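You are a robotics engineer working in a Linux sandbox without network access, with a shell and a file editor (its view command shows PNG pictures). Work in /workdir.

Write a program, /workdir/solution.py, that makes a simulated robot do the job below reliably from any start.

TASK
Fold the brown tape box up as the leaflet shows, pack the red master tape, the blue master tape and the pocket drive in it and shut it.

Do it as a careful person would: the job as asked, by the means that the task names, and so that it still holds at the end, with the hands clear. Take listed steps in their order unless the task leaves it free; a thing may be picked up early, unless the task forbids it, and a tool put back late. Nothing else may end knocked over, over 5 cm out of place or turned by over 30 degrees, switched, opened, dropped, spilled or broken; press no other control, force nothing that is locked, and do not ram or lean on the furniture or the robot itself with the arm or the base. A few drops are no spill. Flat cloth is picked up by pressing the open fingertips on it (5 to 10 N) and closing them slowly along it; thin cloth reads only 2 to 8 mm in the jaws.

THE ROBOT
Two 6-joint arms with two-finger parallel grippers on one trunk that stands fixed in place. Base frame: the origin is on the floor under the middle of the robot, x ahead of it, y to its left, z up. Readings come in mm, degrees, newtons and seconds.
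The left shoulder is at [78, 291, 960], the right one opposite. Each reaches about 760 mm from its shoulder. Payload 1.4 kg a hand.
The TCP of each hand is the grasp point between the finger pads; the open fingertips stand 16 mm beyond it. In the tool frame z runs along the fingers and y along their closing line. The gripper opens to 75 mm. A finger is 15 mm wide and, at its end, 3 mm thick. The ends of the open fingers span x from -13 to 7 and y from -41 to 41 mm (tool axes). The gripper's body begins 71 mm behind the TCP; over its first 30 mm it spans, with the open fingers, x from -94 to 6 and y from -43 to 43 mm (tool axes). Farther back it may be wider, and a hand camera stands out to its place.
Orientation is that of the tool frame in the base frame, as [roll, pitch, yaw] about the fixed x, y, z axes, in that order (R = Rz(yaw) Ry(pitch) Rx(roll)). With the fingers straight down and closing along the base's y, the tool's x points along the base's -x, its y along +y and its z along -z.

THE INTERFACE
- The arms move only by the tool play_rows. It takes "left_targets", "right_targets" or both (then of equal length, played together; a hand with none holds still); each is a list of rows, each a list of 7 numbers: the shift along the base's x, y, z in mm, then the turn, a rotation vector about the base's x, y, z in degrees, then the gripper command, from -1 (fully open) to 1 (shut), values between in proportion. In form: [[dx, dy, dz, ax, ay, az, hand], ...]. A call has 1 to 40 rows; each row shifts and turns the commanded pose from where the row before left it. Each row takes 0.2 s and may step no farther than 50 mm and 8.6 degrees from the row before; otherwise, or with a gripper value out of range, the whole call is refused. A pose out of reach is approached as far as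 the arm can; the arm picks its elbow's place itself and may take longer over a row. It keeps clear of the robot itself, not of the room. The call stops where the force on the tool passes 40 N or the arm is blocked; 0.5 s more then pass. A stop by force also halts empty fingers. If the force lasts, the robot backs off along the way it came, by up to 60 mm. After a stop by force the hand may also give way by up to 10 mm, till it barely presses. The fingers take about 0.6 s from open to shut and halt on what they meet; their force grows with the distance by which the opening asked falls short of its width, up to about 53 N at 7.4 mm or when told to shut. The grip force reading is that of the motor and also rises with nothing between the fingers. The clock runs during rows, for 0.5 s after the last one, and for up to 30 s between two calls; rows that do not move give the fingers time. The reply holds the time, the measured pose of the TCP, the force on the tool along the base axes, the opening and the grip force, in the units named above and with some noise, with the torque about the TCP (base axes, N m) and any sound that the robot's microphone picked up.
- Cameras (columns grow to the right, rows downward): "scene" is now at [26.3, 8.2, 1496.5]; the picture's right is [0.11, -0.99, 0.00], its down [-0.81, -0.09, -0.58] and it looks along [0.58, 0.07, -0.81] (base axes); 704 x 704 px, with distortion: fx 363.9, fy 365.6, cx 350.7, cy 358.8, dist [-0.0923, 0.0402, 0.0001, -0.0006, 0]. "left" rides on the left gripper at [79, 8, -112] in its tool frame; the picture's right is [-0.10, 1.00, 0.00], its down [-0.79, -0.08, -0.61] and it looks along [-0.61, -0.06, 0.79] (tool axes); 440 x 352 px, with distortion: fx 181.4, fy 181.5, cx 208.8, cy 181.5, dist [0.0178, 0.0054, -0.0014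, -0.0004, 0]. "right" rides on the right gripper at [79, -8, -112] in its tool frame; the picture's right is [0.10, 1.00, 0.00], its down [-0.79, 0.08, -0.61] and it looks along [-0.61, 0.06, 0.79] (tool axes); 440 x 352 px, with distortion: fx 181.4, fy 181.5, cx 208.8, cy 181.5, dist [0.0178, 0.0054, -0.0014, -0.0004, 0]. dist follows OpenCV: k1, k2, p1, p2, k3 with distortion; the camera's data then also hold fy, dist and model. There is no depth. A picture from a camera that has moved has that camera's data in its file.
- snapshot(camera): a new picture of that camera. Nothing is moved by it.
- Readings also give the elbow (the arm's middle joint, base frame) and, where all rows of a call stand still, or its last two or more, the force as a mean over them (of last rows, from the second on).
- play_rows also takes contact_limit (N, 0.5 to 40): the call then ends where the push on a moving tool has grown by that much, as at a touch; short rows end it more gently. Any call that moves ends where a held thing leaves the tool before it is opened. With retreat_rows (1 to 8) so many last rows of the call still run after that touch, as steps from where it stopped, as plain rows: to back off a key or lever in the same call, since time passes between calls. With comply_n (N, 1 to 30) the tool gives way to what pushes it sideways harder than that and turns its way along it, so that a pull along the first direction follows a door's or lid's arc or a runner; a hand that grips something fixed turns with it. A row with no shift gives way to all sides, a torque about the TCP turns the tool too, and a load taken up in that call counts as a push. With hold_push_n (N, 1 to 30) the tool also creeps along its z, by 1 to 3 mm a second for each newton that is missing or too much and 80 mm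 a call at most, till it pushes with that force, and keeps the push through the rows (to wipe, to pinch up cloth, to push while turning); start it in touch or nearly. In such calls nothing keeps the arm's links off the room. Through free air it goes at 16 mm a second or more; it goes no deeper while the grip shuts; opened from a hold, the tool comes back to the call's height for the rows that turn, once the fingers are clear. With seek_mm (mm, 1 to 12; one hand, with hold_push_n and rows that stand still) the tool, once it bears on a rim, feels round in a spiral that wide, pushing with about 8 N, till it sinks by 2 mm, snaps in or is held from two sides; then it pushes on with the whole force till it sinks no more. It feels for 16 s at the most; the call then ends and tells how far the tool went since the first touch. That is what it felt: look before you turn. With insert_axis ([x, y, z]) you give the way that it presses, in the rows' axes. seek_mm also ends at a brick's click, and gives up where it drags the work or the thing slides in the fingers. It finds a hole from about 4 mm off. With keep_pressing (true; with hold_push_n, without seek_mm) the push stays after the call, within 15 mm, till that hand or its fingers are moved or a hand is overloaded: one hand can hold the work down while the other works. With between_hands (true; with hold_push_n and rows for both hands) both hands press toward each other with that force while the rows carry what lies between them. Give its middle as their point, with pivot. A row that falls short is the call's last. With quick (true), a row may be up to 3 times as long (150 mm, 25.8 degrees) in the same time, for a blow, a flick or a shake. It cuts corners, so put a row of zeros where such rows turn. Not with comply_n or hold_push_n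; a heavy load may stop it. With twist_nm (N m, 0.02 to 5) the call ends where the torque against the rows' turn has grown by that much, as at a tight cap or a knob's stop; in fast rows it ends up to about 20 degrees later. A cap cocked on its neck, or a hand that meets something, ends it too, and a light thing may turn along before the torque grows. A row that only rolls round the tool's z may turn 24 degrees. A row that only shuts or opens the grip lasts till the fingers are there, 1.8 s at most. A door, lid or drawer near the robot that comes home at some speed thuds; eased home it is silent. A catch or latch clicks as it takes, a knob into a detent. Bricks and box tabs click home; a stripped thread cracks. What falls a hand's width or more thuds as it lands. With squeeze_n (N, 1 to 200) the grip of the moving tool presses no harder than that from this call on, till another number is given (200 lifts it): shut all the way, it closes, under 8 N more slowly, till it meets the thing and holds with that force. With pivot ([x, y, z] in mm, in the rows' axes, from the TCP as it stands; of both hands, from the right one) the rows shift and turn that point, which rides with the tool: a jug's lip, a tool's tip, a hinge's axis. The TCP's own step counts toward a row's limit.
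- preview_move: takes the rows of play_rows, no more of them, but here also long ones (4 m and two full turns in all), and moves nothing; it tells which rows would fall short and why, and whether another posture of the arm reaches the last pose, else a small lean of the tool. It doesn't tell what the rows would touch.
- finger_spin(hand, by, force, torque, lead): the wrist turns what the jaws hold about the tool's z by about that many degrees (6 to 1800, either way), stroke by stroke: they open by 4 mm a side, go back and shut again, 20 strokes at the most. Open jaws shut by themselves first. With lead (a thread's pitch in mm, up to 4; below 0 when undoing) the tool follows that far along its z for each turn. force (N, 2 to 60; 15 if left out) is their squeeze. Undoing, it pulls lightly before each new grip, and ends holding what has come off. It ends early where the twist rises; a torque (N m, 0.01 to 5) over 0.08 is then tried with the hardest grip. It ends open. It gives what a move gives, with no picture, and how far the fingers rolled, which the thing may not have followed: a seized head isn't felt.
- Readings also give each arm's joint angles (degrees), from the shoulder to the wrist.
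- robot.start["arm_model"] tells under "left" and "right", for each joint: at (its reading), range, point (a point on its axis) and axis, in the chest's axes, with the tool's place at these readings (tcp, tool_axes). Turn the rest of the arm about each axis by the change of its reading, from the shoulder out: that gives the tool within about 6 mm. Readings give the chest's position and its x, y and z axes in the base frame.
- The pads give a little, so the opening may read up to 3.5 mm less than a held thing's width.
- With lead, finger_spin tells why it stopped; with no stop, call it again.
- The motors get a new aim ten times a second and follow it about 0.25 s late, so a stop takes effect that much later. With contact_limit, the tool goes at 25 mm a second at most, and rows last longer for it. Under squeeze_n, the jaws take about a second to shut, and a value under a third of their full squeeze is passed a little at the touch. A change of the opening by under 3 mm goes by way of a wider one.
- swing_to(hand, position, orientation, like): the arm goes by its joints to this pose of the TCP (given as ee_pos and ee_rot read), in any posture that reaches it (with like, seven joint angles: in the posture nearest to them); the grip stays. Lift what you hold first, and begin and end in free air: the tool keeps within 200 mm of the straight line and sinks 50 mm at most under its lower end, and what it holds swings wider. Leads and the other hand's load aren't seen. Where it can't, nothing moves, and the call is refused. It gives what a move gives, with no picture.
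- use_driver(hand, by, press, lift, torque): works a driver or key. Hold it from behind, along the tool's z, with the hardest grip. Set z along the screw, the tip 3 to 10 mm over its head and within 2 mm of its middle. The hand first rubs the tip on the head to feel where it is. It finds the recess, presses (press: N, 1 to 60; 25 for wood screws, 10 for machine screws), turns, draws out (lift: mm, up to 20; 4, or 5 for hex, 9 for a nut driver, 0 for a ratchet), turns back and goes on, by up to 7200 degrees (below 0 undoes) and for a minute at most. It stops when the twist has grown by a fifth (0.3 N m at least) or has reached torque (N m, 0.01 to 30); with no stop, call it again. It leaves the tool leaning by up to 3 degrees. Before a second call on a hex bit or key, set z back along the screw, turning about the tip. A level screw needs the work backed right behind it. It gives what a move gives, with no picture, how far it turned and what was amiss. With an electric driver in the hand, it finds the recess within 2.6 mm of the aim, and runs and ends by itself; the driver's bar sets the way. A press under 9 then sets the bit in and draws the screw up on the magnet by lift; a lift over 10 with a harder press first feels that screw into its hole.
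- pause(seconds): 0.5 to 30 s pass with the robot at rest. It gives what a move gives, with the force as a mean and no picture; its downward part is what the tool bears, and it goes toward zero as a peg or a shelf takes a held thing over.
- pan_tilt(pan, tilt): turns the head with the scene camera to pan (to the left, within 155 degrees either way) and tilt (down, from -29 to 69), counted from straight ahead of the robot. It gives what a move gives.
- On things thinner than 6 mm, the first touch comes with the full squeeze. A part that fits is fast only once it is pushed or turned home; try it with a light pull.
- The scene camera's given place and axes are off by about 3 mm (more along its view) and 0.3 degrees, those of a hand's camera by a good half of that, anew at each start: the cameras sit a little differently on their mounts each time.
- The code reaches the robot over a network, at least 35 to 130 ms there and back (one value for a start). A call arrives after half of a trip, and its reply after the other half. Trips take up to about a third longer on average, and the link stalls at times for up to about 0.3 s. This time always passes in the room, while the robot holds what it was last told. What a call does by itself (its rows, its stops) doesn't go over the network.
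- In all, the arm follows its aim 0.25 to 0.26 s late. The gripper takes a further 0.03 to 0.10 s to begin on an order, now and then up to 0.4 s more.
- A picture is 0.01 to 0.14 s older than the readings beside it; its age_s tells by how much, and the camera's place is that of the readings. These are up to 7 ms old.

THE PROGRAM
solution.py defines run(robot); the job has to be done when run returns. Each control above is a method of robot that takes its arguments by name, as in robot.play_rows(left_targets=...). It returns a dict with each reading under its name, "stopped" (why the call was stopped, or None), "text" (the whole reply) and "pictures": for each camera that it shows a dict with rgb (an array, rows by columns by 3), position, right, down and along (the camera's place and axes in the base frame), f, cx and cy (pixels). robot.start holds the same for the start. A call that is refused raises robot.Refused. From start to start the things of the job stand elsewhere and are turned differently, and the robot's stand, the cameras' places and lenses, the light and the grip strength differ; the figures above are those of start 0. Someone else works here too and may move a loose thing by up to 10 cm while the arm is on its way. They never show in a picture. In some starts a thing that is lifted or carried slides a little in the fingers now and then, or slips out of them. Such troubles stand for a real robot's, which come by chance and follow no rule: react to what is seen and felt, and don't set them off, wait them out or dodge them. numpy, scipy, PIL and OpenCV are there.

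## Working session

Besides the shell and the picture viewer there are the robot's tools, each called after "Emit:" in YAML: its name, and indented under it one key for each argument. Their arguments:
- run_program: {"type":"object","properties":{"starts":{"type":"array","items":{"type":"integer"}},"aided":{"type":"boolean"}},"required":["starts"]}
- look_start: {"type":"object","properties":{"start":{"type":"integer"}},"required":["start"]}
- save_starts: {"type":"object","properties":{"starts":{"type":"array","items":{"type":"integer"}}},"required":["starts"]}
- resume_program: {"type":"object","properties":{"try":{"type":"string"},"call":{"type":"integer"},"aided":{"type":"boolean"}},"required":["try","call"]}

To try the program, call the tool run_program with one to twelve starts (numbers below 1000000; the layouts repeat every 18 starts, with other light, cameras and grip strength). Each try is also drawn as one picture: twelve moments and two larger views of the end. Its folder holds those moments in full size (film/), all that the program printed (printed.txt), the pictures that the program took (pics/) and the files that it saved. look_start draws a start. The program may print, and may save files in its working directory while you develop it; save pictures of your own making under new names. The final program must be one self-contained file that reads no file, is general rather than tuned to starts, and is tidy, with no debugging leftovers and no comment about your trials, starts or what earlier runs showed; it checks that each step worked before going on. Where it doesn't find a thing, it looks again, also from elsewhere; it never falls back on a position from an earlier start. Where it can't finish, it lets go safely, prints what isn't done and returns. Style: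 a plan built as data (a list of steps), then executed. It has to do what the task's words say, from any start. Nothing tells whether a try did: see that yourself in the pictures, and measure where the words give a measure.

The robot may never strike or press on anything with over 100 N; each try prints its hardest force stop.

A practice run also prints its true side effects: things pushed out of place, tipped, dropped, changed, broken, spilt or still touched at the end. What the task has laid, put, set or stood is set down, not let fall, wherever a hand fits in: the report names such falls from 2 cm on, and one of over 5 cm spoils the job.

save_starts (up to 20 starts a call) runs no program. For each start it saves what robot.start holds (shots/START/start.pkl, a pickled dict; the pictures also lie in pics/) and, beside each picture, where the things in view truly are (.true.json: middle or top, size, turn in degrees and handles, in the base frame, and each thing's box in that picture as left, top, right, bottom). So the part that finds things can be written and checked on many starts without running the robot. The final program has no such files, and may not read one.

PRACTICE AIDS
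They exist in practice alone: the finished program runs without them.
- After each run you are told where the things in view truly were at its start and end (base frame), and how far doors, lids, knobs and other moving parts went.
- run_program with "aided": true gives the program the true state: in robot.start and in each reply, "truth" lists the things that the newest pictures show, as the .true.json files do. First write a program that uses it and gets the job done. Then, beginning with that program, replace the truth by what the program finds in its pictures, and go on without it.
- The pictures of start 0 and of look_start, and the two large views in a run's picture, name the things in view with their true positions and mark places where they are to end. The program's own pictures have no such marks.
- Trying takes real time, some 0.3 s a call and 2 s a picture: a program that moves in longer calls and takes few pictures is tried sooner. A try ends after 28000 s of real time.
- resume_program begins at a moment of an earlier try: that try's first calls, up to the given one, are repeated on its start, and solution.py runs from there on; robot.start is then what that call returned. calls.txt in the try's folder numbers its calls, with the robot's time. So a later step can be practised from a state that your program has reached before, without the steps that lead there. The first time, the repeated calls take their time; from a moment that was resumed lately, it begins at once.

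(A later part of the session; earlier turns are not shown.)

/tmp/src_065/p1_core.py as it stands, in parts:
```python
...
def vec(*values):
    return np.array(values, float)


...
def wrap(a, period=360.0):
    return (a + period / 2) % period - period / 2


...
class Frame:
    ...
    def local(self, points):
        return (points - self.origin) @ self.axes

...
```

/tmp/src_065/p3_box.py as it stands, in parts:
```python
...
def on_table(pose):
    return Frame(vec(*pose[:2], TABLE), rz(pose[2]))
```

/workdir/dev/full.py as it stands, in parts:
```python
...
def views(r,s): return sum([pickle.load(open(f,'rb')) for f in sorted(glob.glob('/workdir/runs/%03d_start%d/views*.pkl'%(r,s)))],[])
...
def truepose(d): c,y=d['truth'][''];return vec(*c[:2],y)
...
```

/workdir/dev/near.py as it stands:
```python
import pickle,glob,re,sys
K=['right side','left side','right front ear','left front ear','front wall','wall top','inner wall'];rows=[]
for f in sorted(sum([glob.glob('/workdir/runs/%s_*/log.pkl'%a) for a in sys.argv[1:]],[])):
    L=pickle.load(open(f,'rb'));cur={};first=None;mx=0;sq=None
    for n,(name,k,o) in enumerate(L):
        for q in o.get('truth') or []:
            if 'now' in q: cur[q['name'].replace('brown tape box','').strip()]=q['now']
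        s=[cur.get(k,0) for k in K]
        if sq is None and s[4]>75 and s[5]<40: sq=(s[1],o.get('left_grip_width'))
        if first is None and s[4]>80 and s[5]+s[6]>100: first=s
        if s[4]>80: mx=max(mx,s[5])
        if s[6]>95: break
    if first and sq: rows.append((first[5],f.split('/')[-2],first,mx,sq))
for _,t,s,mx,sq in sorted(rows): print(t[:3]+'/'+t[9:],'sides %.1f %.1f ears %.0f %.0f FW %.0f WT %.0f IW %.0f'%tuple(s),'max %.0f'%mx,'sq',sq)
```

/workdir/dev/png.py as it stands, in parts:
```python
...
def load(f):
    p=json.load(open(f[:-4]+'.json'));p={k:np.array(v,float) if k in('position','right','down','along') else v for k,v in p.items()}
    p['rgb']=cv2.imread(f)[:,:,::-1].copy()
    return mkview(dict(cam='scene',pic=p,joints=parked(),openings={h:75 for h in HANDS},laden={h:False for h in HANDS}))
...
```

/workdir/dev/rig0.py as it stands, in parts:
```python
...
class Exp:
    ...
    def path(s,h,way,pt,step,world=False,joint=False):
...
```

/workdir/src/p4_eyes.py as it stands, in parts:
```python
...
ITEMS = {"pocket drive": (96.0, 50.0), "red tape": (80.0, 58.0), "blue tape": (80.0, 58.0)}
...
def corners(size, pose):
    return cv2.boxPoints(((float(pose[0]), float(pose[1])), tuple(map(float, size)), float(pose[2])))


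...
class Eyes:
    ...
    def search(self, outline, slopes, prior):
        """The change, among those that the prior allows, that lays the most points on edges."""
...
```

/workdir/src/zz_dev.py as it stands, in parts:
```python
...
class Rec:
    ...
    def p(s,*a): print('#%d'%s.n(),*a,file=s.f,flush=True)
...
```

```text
truly, at the start (base frame, mm): brown tape box middle [530.0, 78.0, 751.0], turned 27.0 degrees; master tape middle [407.0, -374.0, 758.0], turned -90.0 degrees; brown tape box inside top [529.0, 80.0, 753.0], turned 27.0 degrees; master tape middle [476.0, -271.0, 758.0], turned -92.0 degrees; pocket drive middle [603.0, -180.0, 758.0], turned 155.0 degrees; brown tape box left back ear middle [370.0, 132.0, 751.0], turned to 0.0 degrees (shut 90.0, open 0.0); brown tape box left side middle [426.0, 24.0, 751.0], turned to 0.0 degrees (shut 90.0, open 0.0); brown tape box left lid wing middle [322.0, 244.0, 751.0], turned to 0.0 degrees (shut 90.0, open 0.0); brown tape box left front ear middle [482.0, -84.0, 751.0], turned to -0.0 degrees (shut 90.0, open 0.0); brown tape box back wall middle [473.0, 187.0, 751.0], turned to -0.0 degrees (shut 90.0, open 0.0); brown tape box lid middle [419.0, 291.0, 751.0], turned to 0.0 degrees (shut 90.0, open 0.0); brown tape box wall top middle [599.0, -56.0, 751.0], turned to -0.0 degrees (shut 90.0, open 0.0); brown tape box inner wall middle [612.0, -81.0, 751.0], turned to -0.0 degrees (shut 90.0, open 0.0); brown tape box front wall middle [586.0, -30.0, 751.0], turned to -0.0 degrees (shut 90.0, open 0.0); brown tape box lid flap middle [367.0, 390.0, 751.0], turned to 0.0 degrees (shut 90.0, open 0.0); brown tape box right back ear middle [577.0, 240.0, 751.0], turned to 0.0 degrees (shut 90.0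, open 0.0)
truly, at the end (base frame, mm): brown tape box middle [411.0, 124.0, 751.0], turned 0.0 degrees; master tape middle [407.0, -374.0, 758.0], turned -90.0 degrees; brown tape box inside top [411.0, 126.0, 753.0], turned 0.0 degrees; master tape middle [476.0, -271.0, 758.0], turned -92.0 degrees; pocket drive middle [382.0, -235.0, 758.0], turned 179.0 degrees; brown tape box left lid wing middle [303.0, 367.0, 752.0], turned to 0.0 degrees (shut 90.0, open 0.0); brown tape box lid flap middle [410.0, 476.0, 752.0], turned to 0.0 degrees (shut 90.0, open 0.0); brown tape box lid middle [410.0, 364.0, 752.0], turned to -0.2 degrees (shut 90.0, open 0.0); brown tape box left back ear middle [345.0, 216.0, 780.0], turned to 93.1 degrees (shut 90.0, open 0.0); brown tape box back wall middle [410.0, 247.0, 752.0], turned to 0.2 degrees (shut 90.0, open 0.0); brown tape box left side middle [317.0, 124.0, 777.0], turned to 84.5 degrees (shut 90.0, open 0.0); brown tape box right lid wing middle [517.0, 367.0, 752.0], turned to 0.0 degrees (shut 90.0, open 0.0); brown tape box right back ear middle [476.0, 219.0, 779.0], turned to 86.7 degrees (shut 90.0, open 0.0)
truly, parts that move: brown tape box left back ear turns from 90 (shut) to 0 (open) degrees: 0 at the start, -21 to 164.7 on the way, 93.1 at the end; brown tape box left side turns from 90 (shut) to 0 (open) degrees: 0 at the start, 0 to 145.5 on the way, 84.5 at the end; brown tape box left lid wing turns from 90 (shut) to 0 (open) degrees: 0 at the start, 0 to 0 on the way, 0 at the end; brown tape box left front ear turns from 90 (shut) to 0 (open) degrees: -0 at the start, -20.7 to 152.1 on the way, 86.4 at the end; brown tape box back wall turns from 90 (shut) to 0 (open) degrees: -0 at the start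, -1.8 to 1.3 on the way, 0.2 at the end; brown tape box lid turns from 90 (shut) to 0 (open) degrees: 0 at the start, -0.2 to 0.7 on the way, -0.2 at the end; brown tape box wall top turns from 90 (shut) to 0 (open) degrees: -0 at the start, -4.3 to 98.4 on the way, 24.1 at the end; brown tape box inner wall turns from 90 (shut) to 0 (open) degrees: -0 at the start, -0.1 to 134.1 on the way, 76.7 at the end
trouble: the inner wall did not lock
trouble: card is jammed in the jaws
trouble: card is jammed in the jaws
trouble: the inner wall did not lock
trouble: the inner wall did not lock
trouble: the inner wall did not lock
Not done: roll and lock the front wall; fold up the far wing; fold up the near wing; fold up the flap; pack the red tape; pack the blue tape; pack the pocket drive; press the front wall home; shut the lid (the inner wall did not lock).

start 185: the program ran to its end; ended at 1252 s after 626 calls; force stops 2, the hardest at 40 N; side effects: none; picture: runs/076_start185/film.png
truly, at the start (base frame, mm): brown tape box middle [461.0, 178.0, 751.0], turned -19.0 degrees; master tape middle [380.0, -98.0, 758.0], turned 16.0 degrees; brown tape box inside top [461.0, 180.0, 753.0], turned -19.0 degrees; master tape middle [622.0, -43.0, 758.0], turned -172.0 degrees; pocket drive middle [559.0, -135.0, 758.0], turned -16.0 degrees; brown tape box left side middle [350.0, 217.0, 751.0], turned to 0.0 degrees (shut 90.0, open 0.0); brown tape box left front ear middle [310.0, 101.0, 751.0], turned to -0.0 degrees (shut 90.0, open 0.0); brown tape box front wall middle [420.0, 63.0, 751.0], turned to -0.0 degrees (shut 90.0, open 0.0); brown tape box left back ear middle [390.0, 332.0, 751.0], turned to 0.0 degrees (shut 90.0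, open 0.0); brown tape box wall top middle [411.0, 36.0, 751.0], turned to 0.0 degrees (shut 90.0, open 0.0); brown tape box inner wall middle [402.0, 9.0, 751.0], turned to 0.0 degrees (shut 90.0, open 0.0); brown tape box back wall middle [501.0, 294.0, 751.0], turned to -0.0 degrees (shut 90.0, open 0.0); brown tape box right side middle [571.0, 140.0, 751.0], turned to 0.0 degrees (shut 90.0, open 0.0); brown tape box right front ear middle [531.0, 24.0, 751.0], turned to -0.0 degrees (shut 90.0, open 0.0); brown tape box left lid wing middle [439.0, 443.0, 751.0], turned to 0.0 degrees (shut 90.0, open 0.0); brown tape box right back ear middle [611.0, 255.0, 751.0], turned to 0.0 degrees (shut 90.0, open 0.0)
truly, at the end (base frame, mm): brown tape box middle [397.0, -63.0, 751.0], turned 0.0 degrees; master tape middle [436.0, -98.0, 761.0], turned 89.0 degrees; brown tape box inside top [397.0, -61.0, 753.0], turned 0.0 degrees; master tape middle [358.0, -94.0, 761.0], turned -89.0 degrees; pocket drive middle [391.0, -12.0, 761.0], turned -2.0 degrees; brown tape box wall top middle [397.0, -156.0, 803.0], turned to 89.8 degrees (shut 90.0, open 0.0); brown tape box front wall middle [397.0, -159.0, 777.0], turned to 89.4 degrees (shut 90.0, open 0.0); brown tape box inner wall middle [397.0, -152.0, 777.0], turned to 89.4 degrees (shut 90.0, open 0.0); brown tape box lid flap middle [397.0, -148.0, 775.0], turned to 85.4 degrees (shut 90.0, open 0.0); brown tape box right front ear middle [459.0, -156.0, 777.0], turned to 89.6 degrees (shut 90.0, open 0.0); brown tape box left side middle [306.0, -62.0, 777.0], turned to 89.9 degrees (shut 90.0, open 0.0)
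truly, parts that move: brown tape box left side turns from 90 (shut) to 0 (open) degrees: 0 at the start, 0 to 143.5 on the way, 89.9 at the end; brown tape box left front ear turns from 90 (shut) to 0 (open) degrees: -0 at the start, -20 to 152.4 on the way, 89.6 at the end; brown tape box front wall turns from 90 (shut) to 0 (open) degrees: -0 at the start, -2.4 to 90.9 on the way, 89.4 at the end; brown tape box left back ear turns from 90 (shut) to 0 (open) degrees: 0 at the start, -19.9 to 164.5 on the way, 92.6 at the end; brown tape box wall top turns from 90 (shut) to 0 (open) degrees: 0 at the start, -0.2 to 98.5 on the way, 89.8 at the end; brown tape box inner wall turns from 90 (shut) to 0 (open) degrees: 0 at the start, -0.1 to 110.6 on the way, 89.4 at the end; brown tape box back wall turns from 90 (shut) to 0 (open) degrees: -0 at the start, -1.6 to 90.5 on the way, 87.7 at the end; brown tape box right side turns from 90 (shut) to 0 (open) degrees: 0 at the start, 0 to 149.7 on the way, 89.6 at the end
The box is folded, packed and shut.

start 193: the program ran to its end; ended at 1146 s after 587 calls; force stops 2, the hardest at 40 N; side effects: none; picture: runs/076_start193/film.png
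truly, at the start (base frame, mm): brown tape box middle [535.0, 28.0, 752.0], turned 28.0 degrees; master tape middle [396.0, -310.0, 758.0], turned 153.0 degrees; brown tape box inside top [534.0, 29.0, 753.0], turned 28.0 degrees; master tape middle [507.0, -436.0, 758.0], turned 161.0 degrees; pocket drive middle [591.0, -269.0, 758.0], turned -122.0 degrees; brown tape box left back ear middle [374.0, 79.0, 752.0], turned to -0.0 degrees (shut 90.0, open 0.0); brown tape box left lid wing middle [326.0, 191.0, 751.0], turned to 0.0 degrees (shut 90.0, open 0.0); brown tape box left side middle [432.0, -28.0, 752.0], turned to -0.0 degrees (shut 90.0, open 0.0); brown tape box left front ear middle [490.0, -136.0, 752.0], turned to 0.0 degrees (shut 90.0, open 0.0); brown tape box back wall middle [477.0, 135.0, 752.0], turned to -0.1 degrees (shut 90.0, open 0.0); brown tape box lid middle [422.0, 238.0, 751.0], turned to 0.1 degrees (shut 90.0, open 0.0); brown tape box lid flap middle [368.0, 337.0, 751.0], turned to -0.0 degrees (shut 90.0, open 0.0); brown tape box front wall middle [593.0, -80.0, 752.0], turned to 0.0 degrees (shut 90.0, open 0.0); brown tape box wall top middle [607.0, -105.0, 752.0], turned to 0.0 degrees (shut 90.0, open 0.0); brown tape box inner wall middle [620.0, -130.0, 752.0], turned to 0.0 degrees (shut 90.0, open 0.0); brown tape box right back ear middle [580.0, 191.0, 752.0], turned to -0.0 degrees (shut 90.0, open 0.0)
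truly, at the end (base frame, mm): brown tape box middle [405.0, -65.0, 751.0], turned 0.0 degrees; master tape middle [440.0, -96.0, 761.0], turned -90.0 degrees; brown tape box inside top [405.0, -64.0, 753.0], turned 0.0 degrees; master tape middle [362.0, -98.0, 761.0], turned -93.0 degrees; pocket drive middle [400.0, -13.0, 761.0], turned -178.0 degrees; brown tape box wall top middle [404.0, -159.0, 803.0], turned to 88.7 degrees (shut 90.0, open 0.0); brown tape box front wall middle [404.0, -162.0, 777.0], turned to 89.4 degrees (shut 90.0, open 0.0); brown tape box inner wall middle [404.0, -155.0, 778.0], turned to 90.5 degrees (shut 90.0, open 0.0); brown tape box lid flap middle [404.0, -151.0, 776.0], turned to 85.6 degrees (shut 90.0, open 0.0); brown tape box right front ear middle [466.0, -159.0, 777.0], turned to 89.6 degrees (shut 90.0, open 0.0)
truly, parts that move: brown tape box left back ear turns from 90 (shut) to 0 (open) degrees: -0 at the start, -5 to 164.9 on the way, 92.9 at the end; brown tape box left lid wing turns from 90 (shut) to 0 (open) degrees: 0 at the start, 0 to 162.4 on the way, 92.7 at the end; brown tape box left side turns from 90 (shut) to 0 (open) degrees: -0 at the start, -0 to 138.1 on the way, 89.6 at the end; brown tape box left front ear turns from 90 (shut) to 0 (open) degrees: 0 at the start, -6.1 to 151.6 on the way, 89.6 at the end; brown tape box back wall turns from 90 (shut) to 0 (open) degrees: -0.1 at the start, -0.8 to 1.7 on the way, 0 at the end; brown tape box lid turns from 90 (shut) to 0 (open) degrees: 0.1 at the start, -1 to 94.3 on the way, 94.2 at the end; brown tape box lid flap turns from 90 (shut) to 0 (open) degrees: -0 at the start, -0 to 122.4 on the way, 85.6 at the end; brown tape box front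 wall turns from 90 (shut) to 0 (open) degrees: 0 at the start, -2.3 to 90.7 on the way, 89.4 at the end
The box is folded, packed and shut.
```

```bash
cd /workdir; python3 dev/near.py 076; for s in 144 138; do echo == $s; awk '/===== roll/{p=1} /===== fold up the far wing/{p=0} p' runs/076_start$s/log.txt | cut -c1-135 | awk '/TROUBLE/{n++} n<1 || /TROUBLE/' | grep -v "^#[0-9]* d1[0-4]\|^#[0-9]* d9" | tail -n +5; done
```

```text
076/144 sides 89.1 89.4 ears 98 98 FW 91 WT 84 IW 17 max 98 sq (89.1, 54.6)
076/138 sides 89.8 90.2 ears 96 95 FW 91 WT 90 IW 12 max 98 sq (89.2, 54.1)
076/111 sides 89.2 89.2 ears 90 89 FW 84 WT 90 IW 12 max 97 sq (89.5, 55.9)
076/193 sides 89.4 89.4 ears 94 94 FW 91 WT 91 IW 13 max 98 sq (88.6, 51.9)
076/121 sides 90.1 91.2 ears 94 90 FW 90 WT 95 IW 9 max 98 sq (91.3, 54.9)
076/159 sides 90.3 90.0 ears 92 90 FW 90 WT 97 IW 11 max 98 sq (90.1, 55.1)
076/198 sides 90.2 90.7 ears 92 90 FW 90 WT 97 IW 10 max 98 sq (90.7, 55.0)
076/185 sides 90.5 91.2 ears 94 92 FW 91 WT 97 IW 10 max 98 sq (91.4, 54.6)
076/199 sides 90.5 90.5 ears 93 93 FW 91 WT 98 IW 23 max 98 sq (88.5, 53.9)
076/7 sides 91.4 91.1 ears 95 94 FW 90 WT 98 IW 12 max 98 sq (90.8, 55.7)
076/118 sides 90.5 90.6 ears 93 92 FW 91 WT 98 IW 11 max 98 sq (90.8, 56.2)
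076/202 sides 91.3 91.1 ears 93 93 FW 91 WT 98 IW 21 max 98 sq (90.7, 55.5)
== 144
#312 square l want [-35  45   1] is [-41  48   4] F [-2  1 25] w55 box(390,137,0)5/0 nS=89 FW=6 WT=3 IW=3 
#314 f[0. 0.] r want [ -10 -100   79] is [ -9 -91  88] F [-2 -4  2] w62 box(391,138,0)5/0 nFE=90 FW=90 WT=7 IW=6 fFE=91 
#315 f[ 0. -3.] r want [ -10 -100   79] is [-10 -92  86] F [ 0 -3  2] w62  
#316 f[ 0. -5.] r want [ -10 -100   79] is [-13 -99  65] F [ 0 -3  1] w62 WT=3 IW=2 
#317   hinge error 2
#330 d150 r18 m485 o5 r want [-10 -74  66] is [ -6 -83  65] F [  3 -11   8] w50 box(395,147,0)8/0 WT=24 
#331 d151 r17 m520 o5 r want [-10 -74  65] is [ -6 -83  64] F [  1 -12   9] w49  
#332 d151 r17 m555 o5 r want [-10 -74  65] is [ -6 -83  64] F [  1 -12   9] w49  
#333 d152 r18 m590 o5 r want [-10 -74  65] is [ -6 -83  64] F [  0 -12   9] w49  
#334 d152 r17 m625 o5 r want [-10 -73  65] is [ -6 -83  64] F [  1 -12  10] w49  
#336 off r want [-10 -98 118] is [  -9 -100  118] F [ 0 -1 -1] w63 nFE=87 FW=52 WT=11 IW=1 fFE=87 
#343 TROUBLE the inner wall did not lock box(397,147,0)8/0 nS=82 
== 138
#245 square l want [-35  45   1] is [-42  52   1] F [ 0  0 25] w54 box(386,136,0)7/0 FW=6 WT=3 nS=89 
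#247 f[0. 0.] r want [ -10 -100   79] is [ -9 -93  89] F [ 2 -2  1] w62 box(387,137,0)8/0 FW=90 WT=9 nFE=90 IW=7 fFE=90 
#248 f[ 0. -3.] r want [ -10 -100   79] is [ -9 -94  85] F [ 1 -1  4] w62  
#249 f[ 0. -5.] r want [ -10 -100   79] is [-10 -99  74] F [ 0 -2  2] w62 WT=5 IW=4 
#250   hinge error 0
#267 d150 r16 m590 o6 r want [-10 -77  66] is [ -7 -86  64] F [  1 -12   8] w50  
#269 off r want [ -10 -102  118] is [  -7 -105  120] F [0 0 0] w64 box(389,145,0)10/0 FW=52 WT=7 nFE=87 IW=1 fFE=87 
#276 TROUBLE the inner wall did not lock box(392,144,0)10/0 nS=83 BW=0 
```

```bash
cd /workdir; sed -n '/^def follow/,/^WALL_TOP/p' src/p6_fold.py; python3 - <<'E'
import glob,re
for f in sorted(glob.glob('/workdir/runs/06[0-7]_*/log.txt')+glob.glob('/workdir/runs/076_*/log.txt')):
    t=open(f).read();m=re.search(r'square l(.*?)hinge error (-?\d+)\n#\d+ d(\d+) r(\d+)',t,re.S)
    if m: print(f.split('/')[-2].replace('_start','/'),'>'.join(re.findall(r'f\[.*?is \[ *-?\d+ +-?\d+ +(\d+)',m[1])),'r'+m[4],end=' | ')
E
```

```text
def follow(job, hand, goals, gain=0.15, most=8.0, sideways=1.0, near=7.0):
    """Goes through goals one call at a time and adds force where the hand lags behind."""
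    rig, extra = job.rig, np.zeros(3)
    for goal in goals:
        for _ in range(3):
            rig.go(hand, goal.but(force=goal.force + extra))
            lag = (goal.place + FLEX * (goal.force + extra) - rig.where(hand, goal.point)) * vec(sideways, sideways, 1)
            tell(job, hand, 'f%s' % (job.box.axes.T @ extra)[1:].round())  # DEV
            if rig.width(hand) > goal.opening + 10:
                raise Trouble("card is jammed in the jaws")
            extra = np.clip(extra + gain * lag, -most, most)
            if np.linalg.norm(lag) < near:
                break


WALL_TOP = vec(-10, -97, 52.5)
060/106 89>84>78 r25 | 060/109 88>88>81 r29 | 060/114 85>78 r26 | 060/118 88>81 r29 | 060/126 87>79 r26 | 060/128 88>84>74 r17 | 060/131 87>80 r27 | 060/133 88>83>75 r19 | 060/137 87>86>82 r30 | 060/138 86>85>80 r27 | 060/141 87>84>76 r23 | 061/135 88>84>78 r25 | 061/144 87>86>81 r28 | 061/145 90>86>77 r25 | 061/146 89>84>75 r15 | 061/147 90>81 r29 | 061/148 88>85>76 r24 | 061/149 88>84>77 r15 | 061/150 88>82>74 r22 | 061/151 87>78 r26 | 061/152 87>84>78 r24 | 061/154 86>83>75 r19 | 061/155 89>85>78 r26 | 062/147 88>78 r26 | 062/156 87>86>77 r24 | 062/157 88>86>76 r23 | 062/158 88>87>76 r24 | 062/159 85>83>75 r23 | 062/160 89>83>70 r17 | 062/161 87>84>71 r17 | 062/162 88>78 r25 | 063/0 86>80 r27 | 063/10 86>79 r26 | 063/11 89>86>79 r27 | 063/12 88>86>76 r23 | 063/13 86>84>73 r19 | 063/147 88>85>78 r26 | 063/156 86>86>81 r27 | 063/161 89>82>73 r19 | 063/162 87>86>76 r24 | 063/2 88>83>73 r14 | 063/5 87>86>78 r26 | 063/9 90>85>75 r23 | 064/1 88>88>79 r26 | 064/3 87>84>76 r24 | 064/4 88>83>77 r24 | 064/6 89>76 r24 | 064/7 87>84>76 r24 | 064/8 88>87>77 r24 | 067/185 88>86>77 r23 | 067/193 89>86>79 r27 | 076/111 87>84>75 r15 | 076/118 84>79 r27 | 076/121 86>80 r27 | 076/138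 89>85>74 r12 | 076/144 88>86>65 r12 | 076/159 86>82>78 r25 | 076/185 87>86>78 r25 | 076/193 87>80 r28 | 076/198 88>81 r29 | 076/199 89>83>74 r22 | 076/202 89>83>77 r24 | 076/7 86>77 r26 | 
```

```bash
cd /workdir; awk '/===== roll/{p=1} p' runs/076_start118/log.txt | cut -c1-150 | awk '/SABOTAGE/{n=1} n' | awk '/TROUBLE/{k++} k<3' | head -50; echo; awk '/===== pack the red/{p=1} p' runs/076_start111/log.txt | cut -c1-170 | grep -v "^#[0-9]* look\|grasp r" | head -42
```

```text
#264 SABOTAGE 2
#265 off r want [-10 -89 118] is [-11 -85 117] F [4 4 1] w36 nFE=88 WT=57 IW=30 FW=52 fFE=86 fS=86 
#274 TROUBLE the inner wall did not lock box(395,127,0)4/0 nS=84 
#282 look l    0.66 0.84 s1 n218 d[-2.2  7.9 -0. ] WT:40/57 IW:48/30
#287   moved box(401,121,1)-1/0 
#290 look l    0.79 0.80 s2 n198 d[-2.3  8.4  0.7] WT:39/57 IW:48/30
#292 square l want [-35  45   1] is [-43  48  -1] F [ 1 -2 22] w52 box(400,121,0)-1/0 nS=90 
#295 look r    0.92 0.96 s2 n217 d[-2.1  7.8  0.8] WT:41/57 IW:48/30
#297 f[0. 0.] r want [ -10 -115   36] is [ -9 -98  49] F [-1 -3  0] w58 nFE=90 FW=88 fFE=91 
#298 f[-1. -2.] r want [ -10 -115   36] is [  -8 -100   47] F [ 0 -1  1] w58 FW=86 fFE=89 
#299 f[-2. -3.] r want [ -10 -115   36] is [  -9 -105   42] F [ 1 -1  1] w58 FW=79 
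#300 f[-3. -4.] r want [ -10 -107   39] is [ -11 -105   35] F [-3 -2  1] w58 WT=62 FW=77 
#301 f[-3. -4.] r want [-10 -99  40] is [-11 -98  34] F [-3 -4  3] w58 IW=32 FW=86 
#302 f[0. 0.] r want [-10 -99  38] is [-11 -98  23] F [-1  0  2] w39 WT=86 IW=46 FW=87 fS=89 
#303 f[0. 2.] r want [-10 -99  38] is [-11 -98  24] F [-2 -1  1] w39  
#304 f[0. 4.] r want [-10 -99  38] is [-12 -97  25] F [-2 -3  2] w39 IW=44 
#305 f[0. 5.] r want [-10 -99  24] is [-11 -97  25] F [-4 -4  3] w31 WT=91 IW=50 FW=89 
#306 f[0. 5.] r want [-10 -99  14] is [-11 -96  24] F [-3 -3  2] w30 WT=95 
#307 f[0. 4.] r want [-10 -99  14] is [-10 -96  24] F [-2 -2  4] w27  
#308 f[0. 2.] r want [-10 -99  14] is [-10 -96  21] F [-1 -2  3] w27 IW=53 
#309 f[0. 1.] r want [-10 -99  10] is [-10 -90  13] F [-3 -4  3] w34 WT=88 IW=62 
#309 TROUBLE card is jammed in the jaws  
#311   anchor refused left
#318 look l    0.79 0.82 s1 n238 d[-2.8  8.7  0.5] WT:48/57 IW:53/41
#323   moved box(402,121,1)-1/0 nS=84
#326 look l    0.73 0.80 s2 n193 d[-2.8  8.   0.5] WT:46/57 IW:52/41
#328 square l want [-35  45   1] is [-43  46   0] F [ 2 -2 22] w53 box(400,121,0)-1/0 nS=90 nFE=87 WT=57 IW=41 FW=51 fFE=86 fS=85 
#331 look r    0.92 0.83 s1 n225 d[-1.   8.6  0.6] WT:47/57 IW:52/41
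#333 f[0. 0.] r want [ -10 -115   36] is [-10 -98  47] F [-1 -1  0] w58 nFE=90 FW=88 fFE=91 
#334 f[-1. -1.] r want [ -10 -115   36] is [  -9 -100   46] F [-2 -2  0] w58 FW=86 fFE=89 
#335 f[-2. -3.] r want [ -10 -115   36] is [  -9 -105   41] F [-2 -2  2] w58 FW=80 
#336 f[-3. -4.] r want [ -10 -107   39] is [ -10 -106   35] F [-2 -4  1] w58 FW=75 fFE=87 
#337 f[-3. -3.] r want [-10 -99  40] is [ -11 -102   33] F [-1 -4  1] w59 FW=79 
#338 f[-3. -2.] r want [-10 -99  40] is [ -10 -101   33] F [ 1 -3  0] w59 FW=81 
#339 f[0. 0.] r want [-10 -99  38] is [  -9 -101   32] F [-3 -2  6] w44 box(400,122,0)-1/0 WT=-3 IW=122 FW=80 fS=88 
#340 f[0. 1.] r want [-10 -99  24] is [-10 -97  28] F [-1 -2  7] w42 IW=128 FW=82 fFE=89 fS=90 
#341 f[ 0. -0.] r want [-10 -99  14] is [-10 -93  27] F [-2 -2  8] w41 IW=129 

#483 ===== pack the red tape t=960 box(412,6,0)3/0 fl=71
#491   moved box(400,10,0)0/0 
#497 item r red tape 0.71 [ 385. -230.    3.] [5.2 3.3 3. ]
#508 put r want [ 45 -12   9] is [ 43 -12   7] F [-1 -1  1] w57  
#509 TROUBLE DEV slip box(404,10,0)0/0  
#517 item s red tape 0.55 [456.  -1.  88.] [11.   3.5 -1. ]
#520 item r red tape 0.67 [448.   0.  93.] [3. 4. 4.]
#520   hemmed in [ 42.6 -14.2  92.8] False
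#522   drag red tape [448.   0.  93.] [ -4. -22.]
#523 slid r want [444 -22  19] is [441 -38  16] F [ 2  4 12] w0  
#528   dragged red tape [442. -34.  91.] [([439.0, -38.0, 761.0], -91.0, 0)]
#531 item r red tape 0.60 [443. -35.  89.] [3.9 3.1 0. ]
#540 put r want [ 39 -36   9] is [ 36 -36   5] F [-1 -2  0] w57 box(404,9,0)0/0  
#543 item r red tape 0.60 [440. -22.  97.] [0.9 4.1 7. ]
#543   packed red tape [array([ 35., -35.,  10., -90.]), array([  69., -284.,    7.,    6.]), array([ -25., -360.,    7.,    0.])]
#543 ===== pack the blue tape t=1077 
#549 item r blue tape 0.68 [ 477. -272.    6.] [4.5 2.7 0. ]
#559 put r want [-39 -36   9] is [-42 -33  12] F [-1 -1  3] w57  
#562 item r blue tape 0.63 [364. -18.  88.] [ 2.9  3.5 -2. ]
#562   packed blue tape [array([ 36., -35.,  10., -90.]), array([-42., -31.,  10., -90.]), array([ -24., -360.,    7.,    0.])]
#562 ===== pack the pocket drive t=1110 box(403,9,0)0/0 
#568 item r pocket drive 0.86 [ 383. -349.   -2.] [ 4.2  1.5 -2. ]
#579 put r want [15 55  9] is [14 55  9] F [-4 -2  3] w49 fBE=86 
#580 TROUBLE DEV slip fBE=80 
#591 item r pocket drive 0.76 [418.  70.  10.] [1.  3.1 3. ]
#592   drag pocket drive [418.  70.  10.] [-42. -42.]
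#593 slid r want [383  35  16] is [380  30  16] F [ 4  4 14] w0 box(393,-2,0)0/0  
#598 item s pocket drive 0.46 [380.  22.   7.] [3.2 0.4 1. ]
#598   dragged pocket drive [380.  22.   7.] [([377.0, 22.0, 761.0], 6.0, 0)]
#598   hemmed in [-14.3  20.8   7.1] True
#598   packed pocket drive [array([ 36., -38.,  10., -87.]), array([-44., -44.,  10., -84.]), array([-16.,  24.,  10.,   6.])]
#598 ===== press the front wall home t=1187 
#602 top r want [-10 -81  48] is [-10 -85  43] F [ 0  3 21] w0 WT=88 IW=91 
#603 ===== shut the lid t=1202 
#611   moved box(399,-62,0)0/0 
#615 clamp r want [  0 -94  32] is [ -4 -95  29] F [0 0 7] w9 IW=93 
#619 flap up l want [-20 222 207] is [-25 224 202] F [ 1  0 -2] w2 box(398,-61,3)0/2 FW=90 lid=42 fl=53 
#620 flap off l want [-20 319 147] is [-20 319 147] F [-1  0 -1] w40 box(401,-60,0)-1/0 lid=16 fl=63 
#621 under l want [-10 300  26] is [-11 298  25] F [-2 -2  2] w0  
#622 118 l want [-10  28 189] is [ -9  24 187] F [0 0 1] w0 nBE=93 BW=2 
#624 horn r want [  0 -90  54] is [  0 -89  53] F [-1  1  2] w40 box(401,-62,0)-1/0 WT=87 
#625 160 l want [-10 -45 108] is [-11 -46 102] F [-1 -1  0] w0 lid=24 
```

```bash
cd /workdir; python3 - <<'E'
import sys;sys.path.insert(0,'dev')
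from full import *
L=pickle.load(open('runs/076_start118/log.pkl','rb'))
for n in range(296,311):
    o=L[n][2];print(n,{t['name'][15:]:t['now'] for t in o.get('truth') or [] if 'now' in t and re.search('front|wall top|inner|side',t['name'])},o.get('right_grip_width'),o.get('right_grasp_force'),L[n][1].get('squeeze_n')) if n>305 else 0
rows=[]
for f in sorted(glob.glob('runs/06[1-7]_*/views00.pkl')+glob.glob('runs/076_*/views00.pkl')):
    r,s=map(int,re.findall(r'\d+',f.split('/')[1]))
    for d in views(r,s):
        if d.get('item') and d['cam']=='right' and d['truth'].get('inner wall',0)>80:
            b=d['state'][:3];p=vec(*on_table(b).local(vec(*d['pose'][:2],750))[:2],d['pose'][2]-b[2])
            if np.abs(p[:2]).max()>80: continue
            tb=truepose(d);t=min(d['items'],key=lambda t:np.hypot(*(d['pose'][:2]-t['centre'][:2])));q=vec(*on_table(tb).local(vec(*t['centre']))[:2],t['yaw']-tb[2])
            c,cq=corners(ITEMS[d['item']],p),corners(ITEMS[d['item']],q)
            rows.append((d['item'],d['score'],*(p-q)[:2],wrap(p[2]-q[2],180),np.abs(c[:,0]).max(),-c[:,1].min(),c[:,1].max(),np.abs(cq[:,0]).max(),-cq[:,1].min(),cq[:,1].max()))
for n in ITEMS:
    A=np.array([r[1:] for r in rows if r[0]==n]);print(n,len(A),'score ex ey eyaw | seen x,-y,+y | true');print(np.percentile(A,[0,5,50,95,100],axis=0).round(1))
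E
grep -h "drag \|slid\|dragged\|hemmed" runs/076_start{138,144,159,7,121}/log.txt | grep -B1 -A4 "hemmed" | cut -c1-150 | grep -v "^--" | tail -14
```

```text
306 {'inner wall': 49.4, 'wall top': 95.0, 'front wall': 88.3, 'left front ear': 89.5, 'left side': 90.0, 'right front ear': 89.5, 'right side': 89.8} 29.7 0.6 None
307 {'inner wall': 50.9, 'wall top': 96.4, 'front wall': 88.5, 'left front ear': 89.5, 'left side': 90.0, 'right front ear': 89.5, 'right side': 90.0} 27.3 1.7 None
308 {'inner wall': 53.2, 'front wall': 88.5, 'wall top': 96.4, 'left front ear': 89.6, 'left side': 90.0, 'right front ear': 89.6, 'right side': 90.0} 27.3 2.1 None
309 {'inner wall': 61.5, 'front wall': 88.1, 'wall top': 87.7, 'left front ear': 89.5, 'left side': 90.0, 'right front ear': 89.5, 'right side': 89.0} 33.7 1.6 None
310 {'inner wall': 75.9, 'front wall': 88.7, 'wall top': 87.6, 'left front ear': 89.5, 'right front ear': 89.5, 'left side': 89.0, 'right side': 89.0} 20.9 10.3 200
pocket drive 39 score ex ey eyaw | seen x,-y,+y | true
[[  0.5  -2.   -3.   -1.9  49.2 -28.   66.5  48.  -29.   64.7]
 [  0.6  -0.8  -2.9  -1.8  50.  -27.6  72.   50.9 -28.2  72.7]
 [  0.7   1.   -1.    0.1  53.1 -23.3  75.   55.  -25.   75.8]
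 [  0.8   4.    1.2   2.2  57.7 -19.7  78.7  58.5 -20.9  79.1]
 [  0.8   6.    2.2   3.   64.8 -13.   89.7  64.7 -13.1  88.7]]
red tape 42 score ex ey eyaw | seen x,-y,+y | true
[[  0.5  -2.5 -28.9  -5.7  57.8  53.1 -23.4  55.8  53.3  -7.5]
 [  0.6  -1.6 -24.5  -2.9  63.6  68.1 -17.1  64.   67.1   4.5]
 [  0.6   0.3  -0.6  -0.1  67.9  74.4   8.1  66.   73.2   8. ]
 [  0.7   3.3   1.5   4.8  72.2  99.7  13.   69.7  77.3  12.9]
 [  0.7   4.1   2.2   8.   74.7 104.4  44.6  74.   88.5  43.3]]
blue tape 41 score ex ey eyaw | seen x,-y,+y | true
[[ 0.5 -7.5 -4.7 -5.8 56.5 49.9 -8.8 54.7 50.5 -8. ]
 [ 0.6 -4.7 -2.7 -4.  63.9 69.2  5.3 60.  68.5  5. ]
 [ 0.6 -3.  -1.4  0.  73.3 73.8  7.8 69.7 72.   8.8]
 [ 0.7  0.1  0.7  3.1 76.1 77.6 12.7 72.4 75.  13.4]
 [ 0.7  1.   2.6  4.  76.7 90.8 35.  75.  88.  30.5]]
#37 slid r want [ 541 -146   16] is [ 532 -149   12] F [ 2  0 11] w0  
#42   dragged blue tape [ 533. -151.   63.] [([529.0, -154.0, 758.0], -120.0, 0)]
#49   drag blue tape [ 532. -155.   57.] [-17.  30.]
#72 slid l want [382 192   1] is [379 189   2] F [ 4 -1  7] w0 box(433,143,0)25/0  
#596   hemmed in [-6.6 39.7  2.1] True
#23   drag pocket drive [ 625. -170.   25.] [-121.  -32.]
#24 slid r want [ 515 -200   16] is [ 507 -202   14] F [ 4  1 11] w0  
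#29   dragged pocket drive [ 503. -205.   26.] [([499.0, -205.0, 758.0], -154.0, 0)]
#46 slid l want [378 192   1] is [378 192   4] F [ 2 -3  8] w0 box(403,124,0)12/0  
#540   hemmed in [ 43.6 -39.3  93.1] True
#23   drag pocket drive [ 593. -266.   58.] [-121.   32.]
#24 slid r want [ 483 -237   16] is [ 469 -235   11] F [ 4  0 15] w0  
#29   dragged pocket drive [ 466. -234.   57.] [([463.0, -237.0, 758.0], -123.0, 0)]
#33 slid l want [411 164   1] is [407 165   1] F [ 3 -2  6] w0 box(467,90,0)26/0  
```

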